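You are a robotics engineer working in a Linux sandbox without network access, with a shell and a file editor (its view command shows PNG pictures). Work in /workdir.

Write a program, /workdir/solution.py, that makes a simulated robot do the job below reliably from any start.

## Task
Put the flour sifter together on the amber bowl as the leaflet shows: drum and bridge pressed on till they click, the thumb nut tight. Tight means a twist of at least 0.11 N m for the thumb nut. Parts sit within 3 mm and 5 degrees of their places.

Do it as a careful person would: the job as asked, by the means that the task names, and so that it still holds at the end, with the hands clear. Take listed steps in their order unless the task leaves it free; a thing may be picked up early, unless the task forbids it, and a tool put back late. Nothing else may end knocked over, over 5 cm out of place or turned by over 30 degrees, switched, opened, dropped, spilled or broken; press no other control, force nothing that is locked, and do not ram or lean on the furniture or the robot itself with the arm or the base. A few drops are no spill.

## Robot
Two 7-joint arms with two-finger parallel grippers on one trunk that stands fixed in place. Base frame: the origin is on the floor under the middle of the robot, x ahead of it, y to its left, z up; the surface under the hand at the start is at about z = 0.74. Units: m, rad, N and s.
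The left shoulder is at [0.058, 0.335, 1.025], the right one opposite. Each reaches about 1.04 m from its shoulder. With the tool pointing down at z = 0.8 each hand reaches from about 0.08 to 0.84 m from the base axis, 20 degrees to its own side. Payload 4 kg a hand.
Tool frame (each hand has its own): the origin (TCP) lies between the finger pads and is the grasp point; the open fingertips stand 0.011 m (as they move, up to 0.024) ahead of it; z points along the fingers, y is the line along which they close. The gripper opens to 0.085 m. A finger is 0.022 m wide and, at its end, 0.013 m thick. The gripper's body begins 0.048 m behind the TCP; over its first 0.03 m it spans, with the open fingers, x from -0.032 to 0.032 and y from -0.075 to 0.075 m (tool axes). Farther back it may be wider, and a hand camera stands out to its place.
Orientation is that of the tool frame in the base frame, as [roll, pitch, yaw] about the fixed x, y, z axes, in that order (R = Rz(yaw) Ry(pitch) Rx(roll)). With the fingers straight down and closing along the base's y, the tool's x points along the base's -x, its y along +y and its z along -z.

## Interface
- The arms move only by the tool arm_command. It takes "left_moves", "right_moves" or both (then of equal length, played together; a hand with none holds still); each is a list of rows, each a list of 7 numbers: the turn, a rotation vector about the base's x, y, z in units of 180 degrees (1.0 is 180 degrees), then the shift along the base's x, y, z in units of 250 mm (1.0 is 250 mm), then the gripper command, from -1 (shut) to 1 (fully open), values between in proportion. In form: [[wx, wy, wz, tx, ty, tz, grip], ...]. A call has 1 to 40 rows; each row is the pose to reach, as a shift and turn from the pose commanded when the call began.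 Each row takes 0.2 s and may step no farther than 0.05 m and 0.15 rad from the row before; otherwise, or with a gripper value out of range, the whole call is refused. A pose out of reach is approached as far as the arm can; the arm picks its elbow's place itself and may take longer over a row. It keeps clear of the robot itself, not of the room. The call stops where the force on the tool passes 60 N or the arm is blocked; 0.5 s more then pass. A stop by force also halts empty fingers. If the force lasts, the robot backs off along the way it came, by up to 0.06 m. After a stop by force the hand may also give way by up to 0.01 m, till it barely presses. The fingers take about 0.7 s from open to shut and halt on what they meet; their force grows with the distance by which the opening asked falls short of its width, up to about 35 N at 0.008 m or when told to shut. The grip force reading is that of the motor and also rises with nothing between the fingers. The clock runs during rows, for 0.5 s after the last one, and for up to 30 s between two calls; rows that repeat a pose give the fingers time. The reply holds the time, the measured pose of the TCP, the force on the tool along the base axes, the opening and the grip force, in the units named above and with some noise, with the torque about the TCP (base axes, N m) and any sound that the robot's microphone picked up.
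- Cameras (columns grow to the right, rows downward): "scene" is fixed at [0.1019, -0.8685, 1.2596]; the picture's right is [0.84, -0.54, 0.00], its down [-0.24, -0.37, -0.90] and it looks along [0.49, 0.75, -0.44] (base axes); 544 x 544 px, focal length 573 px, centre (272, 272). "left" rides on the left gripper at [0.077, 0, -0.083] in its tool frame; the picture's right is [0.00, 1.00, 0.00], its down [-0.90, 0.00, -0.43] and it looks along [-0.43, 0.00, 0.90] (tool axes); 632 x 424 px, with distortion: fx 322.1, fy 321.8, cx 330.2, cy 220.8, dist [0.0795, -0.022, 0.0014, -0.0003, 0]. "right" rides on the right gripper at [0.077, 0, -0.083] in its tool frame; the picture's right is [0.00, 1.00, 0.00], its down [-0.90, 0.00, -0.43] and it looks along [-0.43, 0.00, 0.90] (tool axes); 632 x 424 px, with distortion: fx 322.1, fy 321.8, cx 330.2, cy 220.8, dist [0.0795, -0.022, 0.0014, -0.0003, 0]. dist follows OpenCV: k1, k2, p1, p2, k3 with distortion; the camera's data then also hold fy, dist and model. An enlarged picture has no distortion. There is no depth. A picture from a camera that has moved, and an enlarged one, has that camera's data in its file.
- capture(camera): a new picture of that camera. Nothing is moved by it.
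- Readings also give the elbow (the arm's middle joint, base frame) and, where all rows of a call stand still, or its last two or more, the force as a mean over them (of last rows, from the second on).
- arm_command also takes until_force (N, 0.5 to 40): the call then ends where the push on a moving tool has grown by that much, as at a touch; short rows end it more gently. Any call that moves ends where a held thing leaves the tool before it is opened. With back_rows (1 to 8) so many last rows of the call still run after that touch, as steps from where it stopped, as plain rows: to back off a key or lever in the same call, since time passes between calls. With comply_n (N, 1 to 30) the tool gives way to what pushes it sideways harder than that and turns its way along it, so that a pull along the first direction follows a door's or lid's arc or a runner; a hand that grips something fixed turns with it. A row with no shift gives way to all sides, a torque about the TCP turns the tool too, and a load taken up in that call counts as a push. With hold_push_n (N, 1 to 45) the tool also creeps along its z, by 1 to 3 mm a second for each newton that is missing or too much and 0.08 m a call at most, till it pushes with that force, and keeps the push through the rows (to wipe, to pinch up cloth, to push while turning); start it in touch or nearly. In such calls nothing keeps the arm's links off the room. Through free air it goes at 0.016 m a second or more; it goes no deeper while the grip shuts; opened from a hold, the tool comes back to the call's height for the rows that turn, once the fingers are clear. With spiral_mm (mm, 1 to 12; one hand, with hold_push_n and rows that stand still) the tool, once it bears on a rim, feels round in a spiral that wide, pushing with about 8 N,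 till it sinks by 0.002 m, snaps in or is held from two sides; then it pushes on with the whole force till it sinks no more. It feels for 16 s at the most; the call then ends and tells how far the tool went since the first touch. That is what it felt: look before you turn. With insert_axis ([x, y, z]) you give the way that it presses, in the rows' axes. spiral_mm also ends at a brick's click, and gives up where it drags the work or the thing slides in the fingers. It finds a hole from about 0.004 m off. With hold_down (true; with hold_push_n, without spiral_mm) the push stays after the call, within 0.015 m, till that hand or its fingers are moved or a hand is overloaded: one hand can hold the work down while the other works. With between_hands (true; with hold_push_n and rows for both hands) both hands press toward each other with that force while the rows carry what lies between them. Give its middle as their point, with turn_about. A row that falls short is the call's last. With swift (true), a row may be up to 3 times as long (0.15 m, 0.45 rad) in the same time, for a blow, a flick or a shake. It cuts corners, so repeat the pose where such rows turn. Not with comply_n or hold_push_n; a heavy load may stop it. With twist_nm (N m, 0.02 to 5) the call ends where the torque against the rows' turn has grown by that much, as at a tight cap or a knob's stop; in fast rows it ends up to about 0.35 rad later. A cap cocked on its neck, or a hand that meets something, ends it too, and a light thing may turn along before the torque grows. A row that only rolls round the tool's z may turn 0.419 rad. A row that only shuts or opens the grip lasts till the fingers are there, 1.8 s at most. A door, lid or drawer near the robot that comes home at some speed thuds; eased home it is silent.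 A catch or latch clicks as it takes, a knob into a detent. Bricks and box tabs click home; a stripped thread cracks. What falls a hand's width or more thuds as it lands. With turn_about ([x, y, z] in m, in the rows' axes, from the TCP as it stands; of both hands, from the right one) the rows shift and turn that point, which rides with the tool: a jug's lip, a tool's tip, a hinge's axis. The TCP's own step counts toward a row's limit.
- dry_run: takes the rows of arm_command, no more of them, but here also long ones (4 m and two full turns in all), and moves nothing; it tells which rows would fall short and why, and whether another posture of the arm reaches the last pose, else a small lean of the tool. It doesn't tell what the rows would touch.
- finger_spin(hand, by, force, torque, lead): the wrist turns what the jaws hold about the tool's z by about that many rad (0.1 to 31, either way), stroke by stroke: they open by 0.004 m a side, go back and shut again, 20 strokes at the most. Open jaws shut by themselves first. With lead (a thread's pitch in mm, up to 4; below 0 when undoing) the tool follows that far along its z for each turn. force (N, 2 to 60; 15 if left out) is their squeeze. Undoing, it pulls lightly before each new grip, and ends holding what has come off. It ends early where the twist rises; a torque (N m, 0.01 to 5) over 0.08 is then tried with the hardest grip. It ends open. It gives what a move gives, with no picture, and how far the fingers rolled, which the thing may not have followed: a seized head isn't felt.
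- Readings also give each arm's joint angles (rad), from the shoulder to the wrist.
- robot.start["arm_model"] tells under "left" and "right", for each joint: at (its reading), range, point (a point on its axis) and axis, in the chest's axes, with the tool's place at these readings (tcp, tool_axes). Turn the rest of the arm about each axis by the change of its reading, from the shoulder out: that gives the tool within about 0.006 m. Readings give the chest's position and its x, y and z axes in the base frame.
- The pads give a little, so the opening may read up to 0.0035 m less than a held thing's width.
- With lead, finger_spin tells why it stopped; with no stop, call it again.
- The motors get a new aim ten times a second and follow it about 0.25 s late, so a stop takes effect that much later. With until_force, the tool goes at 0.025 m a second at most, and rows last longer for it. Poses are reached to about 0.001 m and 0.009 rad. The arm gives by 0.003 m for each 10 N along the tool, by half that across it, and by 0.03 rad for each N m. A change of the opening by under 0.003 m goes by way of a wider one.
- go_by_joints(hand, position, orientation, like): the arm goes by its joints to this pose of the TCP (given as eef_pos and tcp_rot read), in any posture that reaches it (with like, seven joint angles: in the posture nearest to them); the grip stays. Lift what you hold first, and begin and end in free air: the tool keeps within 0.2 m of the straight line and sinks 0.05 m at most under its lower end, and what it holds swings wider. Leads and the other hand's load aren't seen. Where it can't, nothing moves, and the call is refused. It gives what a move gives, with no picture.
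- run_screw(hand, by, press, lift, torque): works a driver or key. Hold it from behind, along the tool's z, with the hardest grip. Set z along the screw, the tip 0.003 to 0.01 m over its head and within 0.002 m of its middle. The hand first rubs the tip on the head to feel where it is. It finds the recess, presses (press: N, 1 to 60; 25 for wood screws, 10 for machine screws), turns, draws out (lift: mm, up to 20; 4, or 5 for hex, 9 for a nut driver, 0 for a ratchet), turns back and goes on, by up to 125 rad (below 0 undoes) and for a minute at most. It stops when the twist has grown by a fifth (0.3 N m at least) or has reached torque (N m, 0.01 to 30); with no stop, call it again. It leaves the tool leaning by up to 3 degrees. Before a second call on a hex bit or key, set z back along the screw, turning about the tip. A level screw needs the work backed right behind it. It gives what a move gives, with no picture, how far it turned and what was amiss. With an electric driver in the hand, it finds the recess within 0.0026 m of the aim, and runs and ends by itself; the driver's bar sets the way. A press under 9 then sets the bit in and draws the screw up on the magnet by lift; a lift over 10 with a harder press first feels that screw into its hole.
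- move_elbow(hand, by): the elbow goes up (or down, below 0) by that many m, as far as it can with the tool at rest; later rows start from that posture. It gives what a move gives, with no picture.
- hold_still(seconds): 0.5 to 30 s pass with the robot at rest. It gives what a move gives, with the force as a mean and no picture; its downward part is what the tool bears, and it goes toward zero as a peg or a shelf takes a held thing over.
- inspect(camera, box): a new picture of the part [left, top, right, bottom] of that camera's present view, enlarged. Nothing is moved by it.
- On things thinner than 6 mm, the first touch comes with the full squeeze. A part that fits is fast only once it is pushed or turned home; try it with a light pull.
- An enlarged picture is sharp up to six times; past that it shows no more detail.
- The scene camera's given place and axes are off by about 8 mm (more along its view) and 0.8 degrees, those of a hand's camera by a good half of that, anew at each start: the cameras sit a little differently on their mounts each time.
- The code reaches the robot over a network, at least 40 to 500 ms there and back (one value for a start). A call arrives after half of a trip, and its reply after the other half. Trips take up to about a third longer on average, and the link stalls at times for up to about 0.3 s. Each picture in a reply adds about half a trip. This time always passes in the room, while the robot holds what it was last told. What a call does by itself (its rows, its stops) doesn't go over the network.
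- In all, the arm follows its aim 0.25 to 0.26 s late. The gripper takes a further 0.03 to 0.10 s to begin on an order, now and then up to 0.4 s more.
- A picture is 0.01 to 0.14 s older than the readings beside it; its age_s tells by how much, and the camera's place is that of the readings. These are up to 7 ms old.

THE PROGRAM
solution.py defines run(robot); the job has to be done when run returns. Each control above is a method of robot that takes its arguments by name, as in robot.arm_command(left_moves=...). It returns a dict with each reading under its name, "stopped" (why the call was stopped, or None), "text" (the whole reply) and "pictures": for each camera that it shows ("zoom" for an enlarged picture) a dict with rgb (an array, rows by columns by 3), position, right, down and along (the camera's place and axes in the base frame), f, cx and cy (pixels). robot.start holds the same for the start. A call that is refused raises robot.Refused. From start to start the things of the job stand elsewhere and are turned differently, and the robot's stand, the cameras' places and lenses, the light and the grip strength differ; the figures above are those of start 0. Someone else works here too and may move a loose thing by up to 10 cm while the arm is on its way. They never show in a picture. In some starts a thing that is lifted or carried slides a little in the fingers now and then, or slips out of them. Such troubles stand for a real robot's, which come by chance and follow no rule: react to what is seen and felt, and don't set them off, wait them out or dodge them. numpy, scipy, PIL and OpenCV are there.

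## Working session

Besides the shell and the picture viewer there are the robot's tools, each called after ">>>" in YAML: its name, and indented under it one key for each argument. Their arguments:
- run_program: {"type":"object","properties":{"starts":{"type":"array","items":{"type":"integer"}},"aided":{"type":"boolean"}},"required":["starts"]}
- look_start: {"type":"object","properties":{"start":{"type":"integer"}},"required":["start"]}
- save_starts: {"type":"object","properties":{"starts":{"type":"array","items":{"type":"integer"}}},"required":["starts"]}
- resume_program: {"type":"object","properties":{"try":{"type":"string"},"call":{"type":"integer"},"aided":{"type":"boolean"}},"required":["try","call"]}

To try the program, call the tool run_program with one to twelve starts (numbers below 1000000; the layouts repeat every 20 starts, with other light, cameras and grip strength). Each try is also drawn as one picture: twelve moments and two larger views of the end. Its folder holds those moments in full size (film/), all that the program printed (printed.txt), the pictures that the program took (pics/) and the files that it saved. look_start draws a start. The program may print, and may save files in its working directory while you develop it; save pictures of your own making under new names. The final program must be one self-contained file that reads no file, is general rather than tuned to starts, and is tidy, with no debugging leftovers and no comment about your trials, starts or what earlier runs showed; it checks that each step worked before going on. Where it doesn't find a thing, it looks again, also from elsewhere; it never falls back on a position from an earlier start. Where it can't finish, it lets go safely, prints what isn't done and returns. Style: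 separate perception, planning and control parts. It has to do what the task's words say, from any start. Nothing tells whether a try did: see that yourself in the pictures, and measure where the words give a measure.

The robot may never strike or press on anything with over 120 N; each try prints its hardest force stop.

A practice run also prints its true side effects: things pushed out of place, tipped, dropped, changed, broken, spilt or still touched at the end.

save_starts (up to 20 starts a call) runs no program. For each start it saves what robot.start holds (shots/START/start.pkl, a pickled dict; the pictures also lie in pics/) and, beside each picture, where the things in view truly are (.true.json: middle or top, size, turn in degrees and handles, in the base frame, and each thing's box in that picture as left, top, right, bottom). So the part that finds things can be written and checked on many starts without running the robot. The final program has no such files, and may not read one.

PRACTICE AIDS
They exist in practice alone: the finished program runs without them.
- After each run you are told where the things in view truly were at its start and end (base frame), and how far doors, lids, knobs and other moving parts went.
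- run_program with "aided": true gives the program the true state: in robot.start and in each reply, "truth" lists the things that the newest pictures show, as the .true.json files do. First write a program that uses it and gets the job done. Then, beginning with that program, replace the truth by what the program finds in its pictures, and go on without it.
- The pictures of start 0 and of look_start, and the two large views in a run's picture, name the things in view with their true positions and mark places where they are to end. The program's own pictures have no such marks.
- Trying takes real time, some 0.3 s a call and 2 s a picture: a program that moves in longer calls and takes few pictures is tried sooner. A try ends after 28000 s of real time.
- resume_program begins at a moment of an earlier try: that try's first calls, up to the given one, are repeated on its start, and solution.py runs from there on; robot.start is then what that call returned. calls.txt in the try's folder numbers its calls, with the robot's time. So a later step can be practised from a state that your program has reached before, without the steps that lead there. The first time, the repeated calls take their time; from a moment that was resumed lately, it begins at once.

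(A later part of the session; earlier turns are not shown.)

View /workdir/pics/m.png

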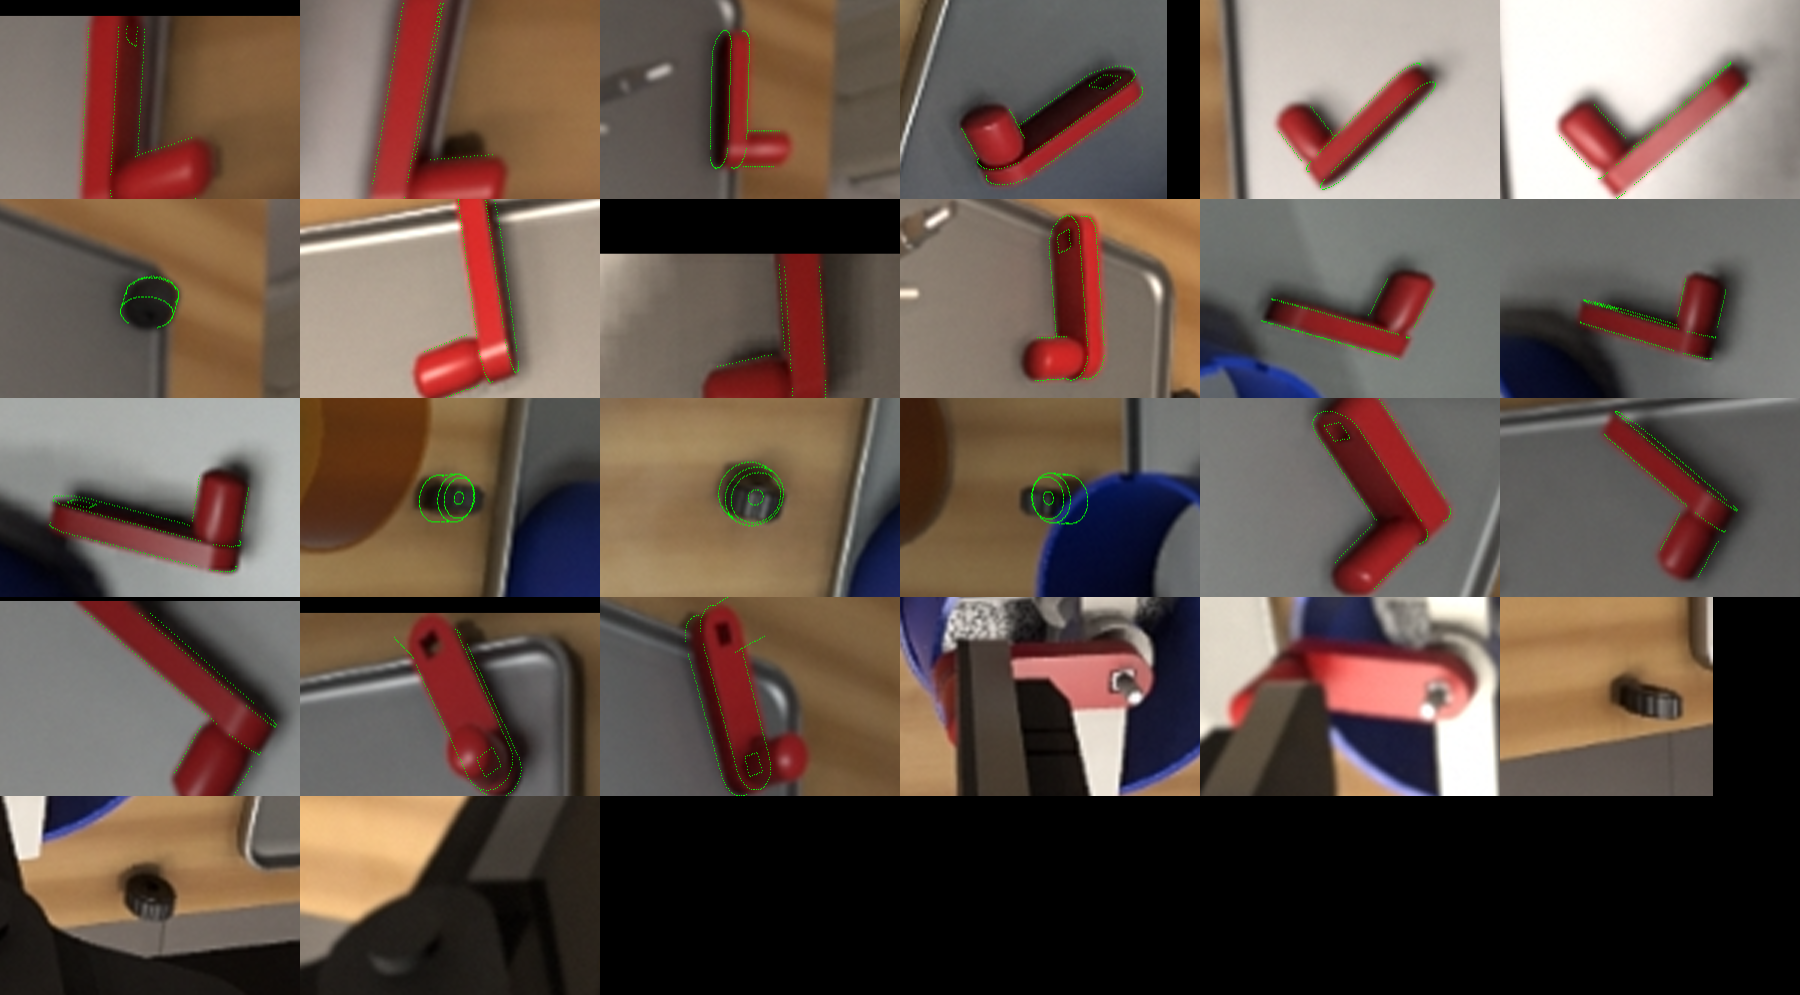

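```bash
cd /workdir/dev; ls; wc -l src/*; cat build.sh; cat src/0_head.py src/1_*.py
```

```text
a.txt
b.txt
ba.py
build.sh
cal1.py
dims.py
e1.py
e10.py
e11.py
e12.py
e13.py
e2.py
e3.py
e4.py
e5.py
e6.py
e7.py
e8.py
e9.py
ed.py
geo9c.pkl
hi.py
hook.py
lib0.py
m9.pkl
mont.py
o.sh
prof.py
res.py
sm.py
src
src_030
t_ba.py
t_cal.py
t_cond.py
t_search.py
t_survey.py
t_tip.py
tl.py
truth20.py
   16 src/0_head.py
  284 src/1_geometry.py
  384 src/2_perception.py
  224 src/3_planning.py
  177 src/4_control.py
  461 src/5_job.py
 1546 total
#!/bin/bash
cd /workdir
case "$1" in
 final) cat dev/src/*.py > solution.py;;
 dev) cat dev/src/*.py dev/hook.py > solution.py;;
 *) cat dev/src/*.py dev/$1.py dev/hook.py > solution.py;;
esac
python3 -m py_compile solution.py && wc -l solution.py
"""Assemble the flour sifter on the amber bowl.

The file has five parts: geometry (shapes of the parts and of the hand), perception (finding
and measuring parts with the hand cameras), planning (choosing hands, grasps and postures),
control (moving one arm) and the job itself (the leaflet's steps, each with its check).
Poses are 4 x 4 matrices in the base frame. Shapes are written in mm and stored in m.
"""
import re
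from collections import namedtuple
from itertools import dropwhile, islice, product

import cv2
import numpy as np
from scipy.optimize import least_squares
from scipy.spatial.transform import Rotation

# ======================================================================================
# Geometry
# ======================================================================================

MM = 1e-3
DEG = np.pi / 180
TABLE = 0.74
TRAY_FLOOR = 4 * MM
TRAY_RIM = 12 * MM


def shift(x=0.0, y=0.0, z=0.0):
    pose = np.eye(4)
    pose[:3, 3] = x, y, z
    return pose


def turn(x=0.0, y=0.0, z=0.0):
    pose = np.eye(4)
    pose[:3, :3] = Rotation.from_rotvec([x, y, z]).as_matrix()
    return pose


def twist(six):
    return shift(*six[:3]) @ turn(*six[3:])


def inverse(pose):
    return np.linalg.inv(pose)


def carry(pose, points):
    return np.asarray(points) @ pose[:3, :3].T + pose[:3, 3]


def place_of(pose):
    return pose[:3, 3].copy()


def yaw_of(pose):
    return np.arctan2(pose[1, 0], pose[0, 0])


def tilt_of(pose):
    return np.arccos(np.clip(pose[2, 2], -1, 1))


def tipped(pose):
    return tilt_of(pose) > 30 * DEG


def upright(place, yaw=0.0):
    return shift(*place) @ turn(z=yaw)


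def rotation_between(start, end):
    return Rotation.from_matrix(end[:3, :3] @ start[:3, :3].T).as_rotvec()


def wrap(angle, period=2 * np.pi):
    return (angle + period / 2) % period - period / 2


def apart(first, second):
    """Horizontal distance between two poses."""
    return np.linalg.norm(first[:2, 3] - second[:2, 3])


DOWN = turn(y=np.pi)
CAMERA_TILT = 25.5 * DEG
CAMERA_IN_TOOL = shift(76.9 * MM, 0, -83.3 * MM) @ turn(y=-CAMERA_TILT) @ turn(z=np.pi / 2)


def corner_distance(*excess):
    outside = np.sqrt(sum(np.maximum(e, 0) ** 2 for e in excess))
    return outside + np.minimum(np.maximum.reduce(excess), 0)


class Tube:
    """An upright tube, or a rod if its inner radius is 0."""

    def __init__(self, inner, outer, low, high, x=0):
        self.inner = inner * MM if inner else -1.0
        self.outer, self.low, self.high, self.x = outer * MM, low * MM, high * MM, x * MM

    def distance(self, points):
        radius, z = np.hypot(points[..., 0] - self.x, points[..., 1]), points[..., 2]
        return corner_distance(np.maximum(radius - self.outer, self.inner - radius),
                               np.maximum(self.low - z, z - self.high))


class Block:
    """A box given by its ranges along x, y and z."""

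    def __init__(self, *ranges):
        self.low, self.high = np.sort(ranges).T * MM

    def distance(self, points):
        excess = np.maximum(self.low - points, points - self.high)
        return corner_distance(*np.moveaxis(excess, -1, 0))

    def grid(self, spacing):
        axes = [np.linspace(a, b, int((b - a) / spacing) + 2) for a, b in zip(self.low, self.high)]
        return np.stack(np.meshgrid(*axes), -1).reshape(-1, 3)


def arc(radius, z, start=0, end=360, x=0):
    angles = np.linspace(start, end, max(int(abs(end - start) / 2), 8) + 1) * DEG
    return np.column_stack([x + radius * np.cos(angles), radius * np.sin(angles),
                            np.full(len(angles), z)])


def line(*corners):
    return np.array(corners, float)


def with_turns(curves, count):
    """The curves and their copies, turned evenly about z."""
    return [carry(turn(z=2 * np.pi * k / count), curve) for k in range(count) for curve in curves]


def sample_curves(curves, spacing):
    """Evenly spaced points on polylines (mm), and the unit tangents there."""
    points, tangents = [], []
    for curve in curves:
        run = np.r_[0, np.cumsum(np.linalg.norm(np.diff(curve, axis=0), axis=1))]
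        count = max(int(run[-1] / spacing), 2)
        at = (np.arange(count) + 0.5) * run[-1] / count
        before, after = (np.column_stack([np.interp(at + d, run, c) for c in curve.T])
                         for d in (-0.1, 0.1))
        points.append((before + after) / 2 * MM)
        tangents.append((after - before) / np.linalg.norm(after - before, axis=1)[:, None])
    return np.vstack(points), np.vstack(tangents)


def unobstructed(eye, points, distance):
    """Which points are seen from the eye, past a volume given by its distance function."""
    rays = eye - points
    rays /= np.linalg.norm(rays, axis=1)[:, None]
    steps = np.r_[np.arange(0.7, 12, 1.2), np.arange(12, 130, 2.2)] * MM
    probes = (points[:, None] + steps[:, None] * rays[:, None]).astype(np.float32)
    return distance(probes).min(1) > -0.2 * MM


class Shape:
    """What is known of a thing. Its origin is the middle of its foot, z points up.

    solids, cuts: its volume. edges: its sharp edges. rounds: tubes whose flanks show as outlines.
    outline: the edges at about one height by which it is searched for. period: its symmetry
    about z (0 if round).
    """

    def __init__(self, name, colour, period, solids, outline=(), edges=(), rounds=(), cuts=(),
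                 spacing=2.0):
        self.name, self.colour, self.period = name, colour, period
        self.solids, self.cuts, self.rounds = solids, cuts, rounds
        self.outline, self.spacing = outline, spacing
        self.points, self.tangents = sample_curves([*outline, *edges], spacing)
        self.middle = (self.points.min(0) + self.points.max(0)) / 2
        self.radius = np.linalg.norm(self.points[:, :2], axis=1).max()
        self.height = max(np.max(solid.high if isinstance(solid, Tube) else solid.high[2])
                          for solid in solids)

    def distance(self, points):
        gap = np.minimum.reduce([solid.distance(points) for solid in self.solids])
        return np.maximum.reduce([gap, *(-cut.distance(points) for cut in self.cuts)])

    def edges_from(self, eye):
        """Edge points and tangents for an eye at this place in the shape's frame."""
        points, tangents = [self.points], [self.tangents]
        for tube in self.rounds:
            away = eye[:2] - (tube.x, 0)
            if np.linalg.norm(away) < 1.5 * tube.outer:
                continue
            heights = np.arange(tube.low, tube.high, self.spacing * MM)
            for side in (-1, 1):
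                angle = np.arctan2(away[1], away[0]) + side * np.arccos(
                    tube.outer / np.linalg.norm(away))
                foot = tube.x + tube.outer * np.cos(angle), tube.outer * np.sin(angle), 0
                points.append(foot + np.outer(heights, (0, 0, 1)))
                tangents.append(np.tile((0.0, 0.0, 1.0), (len(heights), 1)))
        return np.vstack(points), np.vstack(tangents)

    def plan(self, rest):
        """Points and tangents of the level edges that show from above, at this resting pose."""
        if not tipped(rest):
            return sample_curves(self.outline, 1.0)
        eye = carry(inverse(rest), (0, 0, 1))
        points, tangents = self.edges_from(eye)
        shown = (abs(tangents @ rest[2, :3]) < 0.6) & unobstructed(eye, points, self.distance)
        return carry(rest, points[shown]), tangents[shown] @ rest[:3, :3].T


BOWL = Shape(
    "bowl", "amber", 0, [Tube(57, 60, 0, 60)],
    outline=[arc(60, 60)], edges=[arc(57, 60)], rounds=[Tube(0, 60, 3, 58)], spacing=2.5)

COLLAR = Shape(
    "collar", "blue", 0, [Tube(60.6, 64.3, 10, 25.5), Tube(50, 64, 10, 13), Tube(50, 56, 1, 10)],
    outline=[arc(64.4, 26.75)],
    edges=[arc(49.92, 13), arc(60.5, 25.5), arc(64.4, 10.3)], spacing=2.5)

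MESH = Shape(
    "mesh disc", "grey", 0, [Tube(0, 60, 0, 2.5), Tube(0, 6, 0, 18)],
    outline=[arc(60.2, 2.5), arc(52.6, 2.7)], rounds=[Tube(0, 6, 5, 18)], spacing=2.0)

DRUM = Shape(
    "drum", "blue", 2 * np.pi, [Tube(56.5, 60, 0, 62), Block((-4.2, 4.2), (59, 95), (50, 57)),
                                Block((-4.2, 4.2), (88, 95), (19, 57))],
    cuts=[Block((-70, 70), (-10.5, 10.5), (54.4, 70))],
    outline=with_turns([arc(59.92, 62, 10.1, 169.9), arc(56.5, 62, 10.7, 169.3)], 2)
    + [line((x, 62, 54), (x, 84, 54)) for x in (-4.4, 4.4)],
    edges=with_turns([line((59.1, y, 55), (59.1, y, 62), (55.5, y, 62), (55.5, y, 55))
                      for y in (-10.5, 10.5)] + [arc(r, 54.4, -10, 10) for r in (56.5, 60)], 2)
    + [arc(59.9, 1.2), arc(56.6, 0.7)], rounds=[Tube(0, 60, 3, 55)], spacing=2.5)
HANDLE = np.linspace((0, 70, 54), (0, 92, 52), 8) * MM  # along the top of the drum's handle

PADDLE = Shape(
    "paddle", "white", np.pi / 2,
    [Tube(0, 10.5, 0, 20), Tube(0, 5, 0, 71), Block((-3.5, 3.5), (-3.5, 3.5), (70, 81)),
     Tube(0, 2.8, 80, 91), Block((-52, 52), (-1.4, 1.4), (1, 12.5)),
     Block((-1.4, 1.4), (-52, 52), (1, 12.5))],
    outline=with_turns([line((12, -1.4, 12.5), (52, -1.4, 12.5), (52, 1.4, 12.5),
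                             (12, 1.4, 12.5))], 4),
    edges=with_turns([line((12, y, 1), (52, y, 1), (52, y, 12)) for y in (-1.4, 1.4)], 4)
    + [arc(10.4, 20.7), arc(5, 71)],
    rounds=[Tube(0, 10.5, 2, 20), Tube(0, 5, 26, 71), Tube(0, 2.9, 82, 90)], spacing=1.5)

BRIDGE = Shape(
    "bridge", "white", np.pi,
    [Block((-66, 66), (-10, 10), (7.4, 13.7)), Tube(0, 14, 7.4, 21),
     Block((-66, -62), (-10, 10), (0, 8)), Block((62, 66), (-10, 10), (0, 8))],
    cuts=[Tube(0, 5.4, 0, 30)],
    outline=with_turns([line((11, -10, 13.9), (66, -10, 13.9), (66, 10, 13.9), (11, 10, 13.9))], 2),
    edges=with_turns([line((11, y, 7.4), (62, y, 7.4), (62, y, 0), (66, y, 0), (66, y, 13))
                      for y in (-10, 10)] + [line((66, -10, 0), (66, 10, 0))], 2)
    + [arc(14.05, 21.4), arc(5.55, 22)], rounds=[Tube(0, 14, 8, 21)], spacing=1.5)

CRANK_THROW = 50 * MM
CRANK = Shape(
    "crank", "red", 2 * np.pi,
    [Block((0, 50), (-10, 10), (0, 10)), Tube(0, 10, 0, 10), Tube(0, 9.4, 0, 10, x=50),
     Tube(0, 9, 10, 34, x=50), Tube(0, 5, 30, 37, x=50)],
    cuts=[Block((-3.9, 3.9), (-3.9, 3.9), (-1, 11))],
    outline=[line((0, y, 10), (48, y, 10)) for y in (-10, 10)] + [arc(10, 10, 90, 270)]
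    + with_turns([line((3.9, -3.9, 10), (3.9, 3.9, 10))], 4),
    edges=[line((0, y, 0), (48, y, 0)) for y in (-10, 10)] + [arc(10, 0, 90, 270)]
    + [arc(9.8, z, -80, 80, x=50) for z in (0, 10)],
    rounds=[Tube(0, 9, 15, 33, x=50)], spacing=1.0)

NUT = Shape(
    "thumb nut", "black", 0, [Tube(3.3, 12.6, 2, 12), Tube(3.4, 11, 0, 13.7)],
    outline=[arc(12.95, 12), arc(3.4, 13.6)], edges=[arc(11, 14), arc(12.95, 2)],
    rounds=[Tube(0, 13, 3, 12)], spacing=0.7)

# How the small parts may come to lie when they fall.
STANDING = np.eye(4)
TIPPED = {CRANK: [shift(z=10 * MM) @ turn(x=angle * DEG) for angle in (92, -92, 62, -62)],
          NUT: [shift(z=13 * MM) @ turn(x=90 * DEG) @ shift(z=-7 * MM)]}

TRAY = Shape(
    "tray", "grey", np.pi, [Block((-170, 170), (-140, 140), (0, 12))],
    cuts=[Block((-161, 161), (-131, 131), (4, 20))],
    outline=with_turns([line((170, -122, 10), (170, 122, 10)),
                        line((-152, 140, 10), (152, 140, 10))], 2), spacing=5.0)


def finger_length(width):
    """How far the fingertips stand ahead of the TCP at this opening."""
    return np.interp(width, [0, 0.03, 0.05, 0.07, 0.085], [0.024, 0.0235, 0.021, 0.0165, 0.011])


def hand_blocks(width):
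    """The hand at this opening, in the tool's frame: first the two fingers, then the rest."""
    half, tip = width / 2 / MM, finger_length(width) / MM
    fingers = [Block((-11, 11), (s * half, s * (half + 13)), (tip - 40, tip)) for s in (-1, 1)]
    links = [Block((-18, 18), (s * (half - 1), s * (half + 32)), (tip - 58, tip - 39))
             for s in (-1, 1)]
    return fingers + links + [Block((-20, 20), (-76, 76), (-95, -34)),
                              Block((-58, 40), (-40, 40), (-250, -85)),
                              Block((40, 98), (-22, 22), (-125, -86)),
                              Block((30, 76), (-46, 46), (-166, -134))]
```

```bash
cd /workdir/dev; cat src/2_*.py
```

```text
# ======================================================================================
# Perception
# ======================================================================================

Fit = namedtuple("Fit", "pose support colour")
Trace = namedtuple("Trace", "view points pixels normals response")
PROFILE_STEP = 0.5
INDEPENDENT_POINTS = 60
CLEAR_FIT = 0.82  # a merit that no other place or thing comes up to


def ramp(value, low, high):
    return np.clip((value - low) / (high - low), 0, 1)


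def colour_share(colour, rgb, usual):
    """How well each pixel suits a part's colour, from 0 to 1; usual is the scene's brightness."""
    red, green, blue = np.moveaxis(rgb.astype(np.float32) + 8, -1, 0)
    light = (red + green + blue) / 3 / usual
    neutral = ramp(abs(red - blue) / np.maximum(red, blue), 0.42, 0.27)
    if colour == "blue":
        return ramp(1 - np.maximum(red, green) / blue, 0.12, 0.3)
    if colour == "red":
        return ramp(1 - green / red, 0.25, 0.45) * ramp((green - blue) / red, 0.2, 0.1)
    if colour == "amber":
        return ramp(1 - blue / red, 0.3, 0.55) * ramp((green - blue) / red, 0.03, 0.12)
    if colour == "black":
        return neutral * ramp(light, 1.0, 0.65)
    if colour == "white":
        return neutral * ramp(light, 0.5, 0.95)
    return neutral


def gradients(rgb, blur):
    """Colour gradients along the columns and rows, relative to the brightness nearby."""
    image = cv2.GaussianBlur(rgb.astype(np.float32), (0, 0), blur)
    light = 2 * (cv2.GaussianBlur(image.mean(2), (0, 0), 4) + 20)[..., None]
    return [cv2.Sobel(image, -1, dx, 1 - dx, ksize=1) / light for dx in (1, 0)]


def look_up(image, pixels):
    pixels = pixels.astype(np.float32)
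    return cv2.remap(image, pixels[..., 0], pixels[..., 1], cv2.INTER_LINEAR)


class View:
    """A picture of a hand camera; mount is how that camera sits off its stated place."""

    def __init__(self, picture, mount, width):
        self.rgb, self.mount = picture["rgb"], mount
        axes = np.column_stack([picture["right"], picture["down"], picture["along"]])
        self.stated = shift(*picture["position"]) @ turn(*Rotation.from_matrix(axes).as_rotvec())
        self.tool = self.stated @ inverse(CAMERA_IN_TOOL)
        self.focal = np.array([picture["f"], picture.get("fy", picture["f"])])
        self.centre = np.array([picture["cx"], picture["cy"]]) - 0.5
        self.lens = picture.get("dist")
        self.hand = hand_blocks(width)[:5]
        self.usual = np.percentile(self.rgb.mean(2), 60) + 8
        self.slopes = gradients(self.rgb, 0.9)
        self.faint = max(0.012, 2.5 * np.median(np.linalg.norm(self.slopes[0], axis=2)))

    @property
    def camera(self):
        return self.stated @ self.mount

    def project(self, points, mount=None):
        seen = carry(inverse(self.camera if mount is None else self.stated @ mount), points)
        flat = seen[..., :2] / np.maximum(seen[..., 2:], 0.01)
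        if self.lens is not None:
            k1, k2, p1, p2 = self.lens[:4]
            x, y = flat[..., 0], flat[..., 1]
            square = np.minimum(x * x + y * y, 2.0)
            flat = flat * (1 + k1 * square + k2 * square ** 2)[..., None] + np.stack(
                [2 * p1 * x * y + p2 * (square + 2 * x * x),
                 2 * p2 * x * y + p1 * (square + 2 * y * y)], -1)
        return flat * self.focal + self.centre

    def shares(self, colour, points):
        """How well the pixels at these points suit a colour."""
        return colour_share(colour, look_up(self.rgb, self.project(points)[None])[0], self.usual)

    def outside(self, *bodies):
        """A mask of the picture without its border and these convex bodies, given as points."""
        mask = np.zeros(self.rgb.shape[:2], np.uint8)
        mask[3:-3, 3:-3] = 1
        for body in bodies:
            hull = cv2.convexHull(np.clip(self.project(body), -5000, 5000).astype(np.int32))
            cv2.fillConvexPoly(mask, hull, 0)
        return mask

    def sees(self, points, things):
        """Which points lie in the picture, hidden neither by the hand nor by (shape, pose)s."""
        eye, pixels = place_of(self.camera), self.project(points)
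        seen = np.all((pixels > 3) & (pixels < np.array(self.rgb.shape[1::-1]) - 4), axis=1)
        volumes = [(shape.distance, pose) for shape, pose in things]
        volumes.append((lambda p: np.minimum.reduce([b.distance(p) for b in self.hand]) - MM,
                        self.tool))
        for distance, pose in volumes:
            if seen.any():
                back = inverse(pose)
                seen[seen] = unobstructed(carry(back, eye), carry(back, points[seen]), distance)
        return seen

    def pixels_per_metre(self, point):
        return self.focal[0] / carry(inverse(self.camera), point)[2]


def trace_edges(view, shape, pose, reach, others=()):
    """Edge strength along the normal of each visible edge point, up to reach pixels each way."""
    points, tangents = shape.edges_from(carry(inverse(pose), place_of(view.camera)))
    points, tangents = carry(pose, points), tangents @ pose[:3, :3].T
    pixels = view.project(points)
    along = view.project(points + 0.1 * MM * tangents) - pixels
    length = np.linalg.norm(along, axis=1)
    keep = length > 0.03 * MM * view.pixels_per_metre(place_of(pose))
    keep[keep] = view.sees(points[keep], [(shape, pose), *others])
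    if keep.sum() < 8:
        return None
    points, pixels, along = points[keep], pixels[keep], along[keep] / length[keep, None]
    normals = along[:, ::-1] * (1, -1)
    offsets = np.arange(-reach, reach + 0.1, PROFILE_STEP)
    probes = pixels[:, None] + offsets[:, None] * normals[:, None]
    du, dv = (sum(look_up(slope, probes + d * along[:, None]) for d in (-1.5, 0, 1.5)) / 3
              for slope in view.slopes)
    across, lengthwise = (np.linalg.norm(du * d[:, None, :1] + dv * d[:, None, 1:], axis=2)
                          for d in (normals, along))
    return Trace(view, points, pixels, normals, np.maximum(across - lengthwise, 0) / view.faint)


def nearest_peaks(response):
    """For every place on each profile: where its nearest edge lies (px), and how clear it is."""
    before, here, after = response[:, :-2], response[:, 1:-1], response[:, 2:]
    around = cv2.dilate(response.astype(np.float32), np.ones((1, 9), np.uint8))[:, 1:-1]
    peak = (here > before) & (here >= after) & (here > 0.6) & (here > 0.4 * around)
    index = np.arange(here.shape[1])
    exact = index + 0.5 * (before - after) / np.minimum(before - 2 * here + after, -1e-9)
    left = np.maximum.accumulate(np.where(peak, index, -9999), axis=1)
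    right = np.minimum.accumulate(np.where(peak, index, 9999)[:, ::-1], axis=1)[:, ::-1]
    pick = np.clip(np.where(index - left <= right - index, left, right), 0, index[-1])
    clarity = np.where(peak, here / (here + 1.5), 0)
    return ((np.take_along_axis(exact, pick, 1) - index[-1] / 2) * PROFILE_STEP,
            np.take_along_axis(clarity, pick, 1))


def best_step(traces, pivot, spread, pull, tries):
    """The twist about pivot that lays the traced points best on edges, and the share that do.

    spread is the twist's likely size; pull is the twist that leads back to the first guess.
    """
    rows, pitch = [], []
    for trace in traces:
        local = carry(inverse(pivot), trace.points)
        moved = [trace.view.project(carry(pivot @ twist(d), local)) for d in np.eye(6) * 1e-4]
        rows.append(np.column_stack([((m - trace.pixels) * trace.normals).sum(1) for m in moved]))
    rates = np.vstack(rows) * 1e4 * spread
    where, clarity = nearest_peaks(np.vstack([trace.response for trace in traces]))
    each, middle = np.arange(len(rates)), (where.shape[1] - 1) / 2
    home = pull / np.maximum(spread, 1e-9)

    def misses(steps, width, points=each):
        offsets = steps @ rates[points].T
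        at = np.clip(np.rint(offsets / PROFILE_STEP + middle), 0, 2 * middle).astype(int)
        miss = where[points, at] - offsets
        return miss, clarity[points, at] * np.exp(-0.5 * (miss / width) ** 2)

    def worth(steps, width, points=each):
        return misses(steps, width, points)[1].mean(1) - 0.002 * ((steps - home) ** 2).sum(1)

    steps, widths = np.zeros((1, 6)), [1.5, 1.0, 0.8, 0.8]
    if tries:
        wide = np.clip(np.median(np.linalg.norm(rates, axis=1)) / 5, 1.5, 6)
        steps = np.vstack([steps, np.random.default_rng(0).normal(size=(tries, 6)) * (spread > 0)])
        steps = steps[np.r_[0, np.argsort(-worth(steps, wide, each[::len(each) // 400 + 1]))[:40]]]
        widths = [*np.geomspace(wide, 0.9, 8), 0.8, 0.8]
    for width in widths:
        miss, weight = misses(steps, width)
        weighted = weight[..., None] * rates * min(INDEPENDENT_POINTS / len(rates), 1)
        stiffness = weighted.transpose(0, 2, 1) @ rates + 2 * np.eye(6)
        drive = np.einsum("snk,sn->sk", weighted, miss) + 2 * (home - steps)
        steps = steps + np.linalg.solve(stiffness, drive[..., None])[..., 0]
    best = np.argmax(worth(steps, 0.9))
    support = np.mean(misses(steps[best:best + 1], 1.0)[1] > 0.2)
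    return steps[best] * spread, support


def colour_match(shape, pose, views):
    """How far the pixels just inside a shape's edges have its colour."""
    inner = (shape.points[::3, None] + 1.2 * MM * np.vstack([np.eye(3), -np.eye(3)])).reshape(-1, 3)
    inner = inner[shape.distance(inner) < -0.3 * MM]
    points = carry(pose, np.vstack([inner, shape.points[::10]]))
    shares = np.hstack([view.shares(shape.colour, points)[view.sees(points, [])] for view in views])
    return shares.mean() if len(shares) else 0.0


def turn_to_handle(drum, views):
    """The drum's pose, turned so that its handle lies on blue pixels outside its wall's outline."""
    poses = [drum @ turn(z=yaw * DEG) for yaw in range(0, 360, 2)]
    points = np.vstack([carry(pose, HANDLE) for pose in poses])
    wall = carry(drum, np.vstack([arc(65, 0), arc(65, 62)]) * MM)
    total, count = 0.0, 1.0
    for view in views:
        seen = view.sees(points, []) & (look_up(view.outside(wall), view.project(points)[None])[0] > 0)
        total, count = total + seen * view.shares(DRUM.colour, points), count + seen
    scores = (total / count).reshape(len(poses), -1).mean(1)
    return poses[np.argmax(scores + np.roll(scores, 1) + np.roll(scores, -1))]


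def fit_shape(shape, guess, views, spread, pivot=None, others=()):
    """The pose near guess at which a shape's edges lie best on those in the views.

    spread: how far it may be off, in mm along and degrees about the axes of pivot, which are
    upright unless given.
    """
    spread = np.array(spread) * np.repeat([MM, DEG], 3)
    if pivot is None:
        pivot = upright(place_of(guess), yaw_of(guess))
        spread[5] *= bool(shape.period) or tipped(guess)
    slack = 2.2 * (spread[:3].max() + spread[3:].max() * shape.radius)
    scale = max(view.pixels_per_metre(place_of(guess)) for view in views)
    total, pose = np.zeros(6), guess
    for share, tries in ((1, 1500), (0.4, 300), (0, 0)):
        reach = int(np.clip(share * slack * scale, 5, 90))
        traces = [trace for view in views
                  if (trace := trace_edges(view, shape, pose, reach, others))]
        if not traces:
            return Fit(guess, 0.0, 0.0)
        step, support = best_step(traces, pivot, spread, -total, tries)
        total += step
        pose = pivot @ twist(total) @ inverse(pivot) @ guess
    return Fit(pose, support, colour_match(shape, pose, views))


def plan_fields(views, colour, corner, cells, cell, height):
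    """Edge directions (as doubled angles) and colour on a level plane, averaged over the views."""
    xs, ys = (corner[k] + cell * np.arange(cells[k]) for k in (0, 1))
    plane = np.stack([*np.meshgrid(xs, ys), np.full((cells[1], cells[0]), height)], -1)
    total, count = np.zeros((cells[1], cells[0], 3), np.float32), 0
    for view in views:
        pixels = view.project(plane)
        free = look_up(view.outside(*(carry(view.tool, b.grid(1.0)) for b in view.hand)), pixels)
        shrink = cell * view.focal[0] / max(view.camera[2, 3] - height, 0.1)
        image = look_up(cv2.GaussianBlur(view.rgb, (0, 0), max(0.3, 0.35 * shrink)), pixels)
        du, dv = gradients(image, 0.6)
        field = np.stack([(du * du - dv * dv).sum(2), 2 * (du * dv).sum(2)], -1)
        field /= np.linalg.norm(field, axis=2, keepdims=True) + 0.05 ** 2
        free = cv2.erode(free, np.ones((7, 7), np.uint8))
        total += np.dstack([field, colour_share(colour, image, view.usual)]) * free[..., None]
        count = count + free
    return total / np.maximum(count, 1)[..., None].astype(np.float32)


def search_shape(shape, views, middle, half_size, floor, rest=STANDING):
    """Poses of a shape that rests so on the floor of a rectangle, the likeliest first."""
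    points, tangents = shape.plan(rest)
    radius = np.linalg.norm(points[:, :2], axis=1).max()
    cell = (3 if radius > 0.058 else 2) * MM
    half = int(radius / cell) + 3
    corner = np.asarray(middle[:2]) - half_size - half * cell
    cells = (2 * (np.asarray(half_size) * np.ones(2) / cell + half)).astype(int) + 1
    fields = plan_fields(views, shape.colour, corner, cells, cell, floor + np.median(points[:, 2]))
    fields = cv2.split(cv2.GaussianBlur(fields, (0, 0), 0.7))
    nearby = (points[:, None] + 1.2 * MM * np.vstack([np.eye(3), -np.eye(3)])).reshape(-1, 3)
    body = nearby[shape.distance(carry(inverse(rest), nearby - (0, 0, 1.6 * MM))) < 0]
    lengthwise = abs(tangents[:, 0]) > abs(tangents[:, 1])

    def response(field, at, weights, yaw):
        kernel = np.zeros((2 * half + 1, 2 * half + 1), np.float32)
        column, row = np.rint(carry(turn(z=yaw), at)[:, :2] / cell).astype(int).T + half
        np.add.at(kernel, (row, column), weights / len(at))
        return cv2.filter2D(field, -1, kernel, borderType=cv2.BORDER_CONSTANT)

    def edge_score(chosen, yaw):
        doubled = 2 * (np.arctan2(tangents[chosen, 0], -tangents[chosen, 1]) + yaw)
        return np.maximum(response(fields[0], points[chosen], np.cos(doubled), yaw)
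                          + response(fields[1], points[chosen], np.sin(doubled), yaw), 0.02)

    best, best_yaw = np.full(cells[::-1], -1.0), np.zeros(cells[::-1])
    period = 2 * np.pi if tipped(rest) else shape.period
    for yaw in np.arange(0, period + 1e-6, np.clip(1.5 * cell / radius, 0.03, 0.1)):
        score = (edge_score(lengthwise, yaw) ** lengthwise.mean()
                 * edge_score(~lengthwise, yaw) ** (1 - lengthwise.mean())
                 * (0.15 + 0.85 * response(fields[2], body, 1.0, yaw)))
        best_yaw[score > best] = yaw
        best = np.maximum(best, score)
    best, best_yaw = best[half:-half, half:-half], best_yaw[half:-half, half:-half]
    while True:
        row, column = np.unravel_index(np.argmax(best), best.shape)
        place = corner + (np.array([column, row]) + half) * cell
        yield upright((*place, floor), best_yaw[row, column]) @ rest
        cv2.circle(best, (int(column), int(row)), int(0.6 * radius / cell), -1.0, -1)


def trusted(fit):
    return fit.support > 0.5 and fit.colour > 0.15


def merit(fit):
    return fit.support * min(fit.colour / 0.35, 1)


def fit_loose(shape, guess, views, others=()):
    """A fit near a rough guess; the drum's turn is first taken from its handle."""
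    if shape is DRUM:
        guess = turn_to_handle(guess, views)
    spread = (4, 4, 2.5, 6, 3, 12) if tipped(guess) else (3, 3, 2, 2.5, 2.5, 4)
    return fit_shape(shape, guess, views, spread, others=others)


def find_shape(shape, views, middle, half_size, floor):
    """The best fit of a shape somewhere in a rectangle, standing or else on its side."""
    fits = []
    for rest in (STANDING, *TIPPED.get(shape, ())):
        poses = search_shape(shape, views, middle, half_size, floor, rest)
        for tried, pose in enumerate(islice(poses, 4 if tipped(rest) else 12)):
            fits.append(fit_loose(shape, pose, views))
            if tried > 1 and max(map(merit, fits)) > CLEAR_FIT:
                return max(fits, key=merit)
    return max(fits, key=merit)


def fit_askew(ring, guess, view):
    """A fit in a view whose camera may sit well off its stated place, above all along its axis."""
    fits = []
    for depth in (0, -14 * MM, 14 * MM):
        fits.append(fit_shape(ring, shift(*depth * view.camera[:3, 2]) @ guess, [view],
                              (7, 7, 6, 0.7, 0.7, 4)))
        if merit(fits[-1]) > 0.85:
            break
    return max(fits, key=merit)


def find_ring(views, middle, half_size):
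    """The drum or the collar and its rough pose, in views of a camera not yet calibrated."""
    options = []
    for ring in (DRUM, COLLAR):
        pose = next(search_shape(ring, views, middle, half_size, TABLE + 2 * MM))
        if ring is DRUM:
            pose = turn_to_handle(pose, views)
        fits = sorted((fit_askew(ring, pose, view) for view in views), key=merit)[-3:]
        place = np.median([place_of(fit.pose) for fit in fits], axis=0)
        options.append((sum(map(merit, fits)), ring, upright(place, yaw_of(fits[-1].pose))))
    return max(options, key=lambda option: option[0])[1:]


def fit_held(part, guess, view):
    """A part in the fingers: still about where it was gripped, or where it has slid to."""
    still, slid = (fit_shape(part, guess, [view], spread, pivot=view.tool)
                   for spread in ((0.8, 0.8, 0.3, 0.4, 0.4, 1), (3, 1, 4, 2, 6, 3)))
    return still if still.support > slid.support - 0.05 else slid


def solve_mount(sightings):
    """A camera's mount, from (view, place) sightings of one point that stands still.

    Also gives that point, and the largest miss as a multiple of what is usual.
    """
    seen = [carry(inverse(view.camera), point) for view, point in sightings]
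    usual = np.array([0.4, 0.4, 0.8]) * MM

    def misses(x):
        return np.concatenate([(carry(inverse(view.stated @ twist(x[:6])), x[6:]) - point) / usual
                               for (view, _), point in zip(sightings, seen)]
                              + [x[:3] / np.array([4, 4, 8]) / MM, x[3:6] / (0.5 * DEG)])

    x = least_squares(misses, np.r_[np.zeros(6), sightings[0][1]], loss="soft_l1", x_scale=MM).x
    return twist(x[:6]), x[6:], abs(misses(x)[:-6]).max()


def find_mount(ring, pose, views):
    """A camera's mount, from its views of a ring at about this pose; None if they disagree."""
    centre = 0, 0, 0.7 * ring.height
    for _ in range(2):
        fits = [fit_askew(ring, pose, view) for view in views]
        sightings = [(view, carry(fit.pose, centre)) for view, fit in zip(views, fits)
                     if trusted(fit)]
        if len(sightings) < len(views) - 1:
            return None
        mount, point, miss = solve_mount(sightings)
        pose = shift(*point - carry(pose, centre)) @ pose
        for view in views:
            view.mount = mount
    return mount if miss < 4 else None
```

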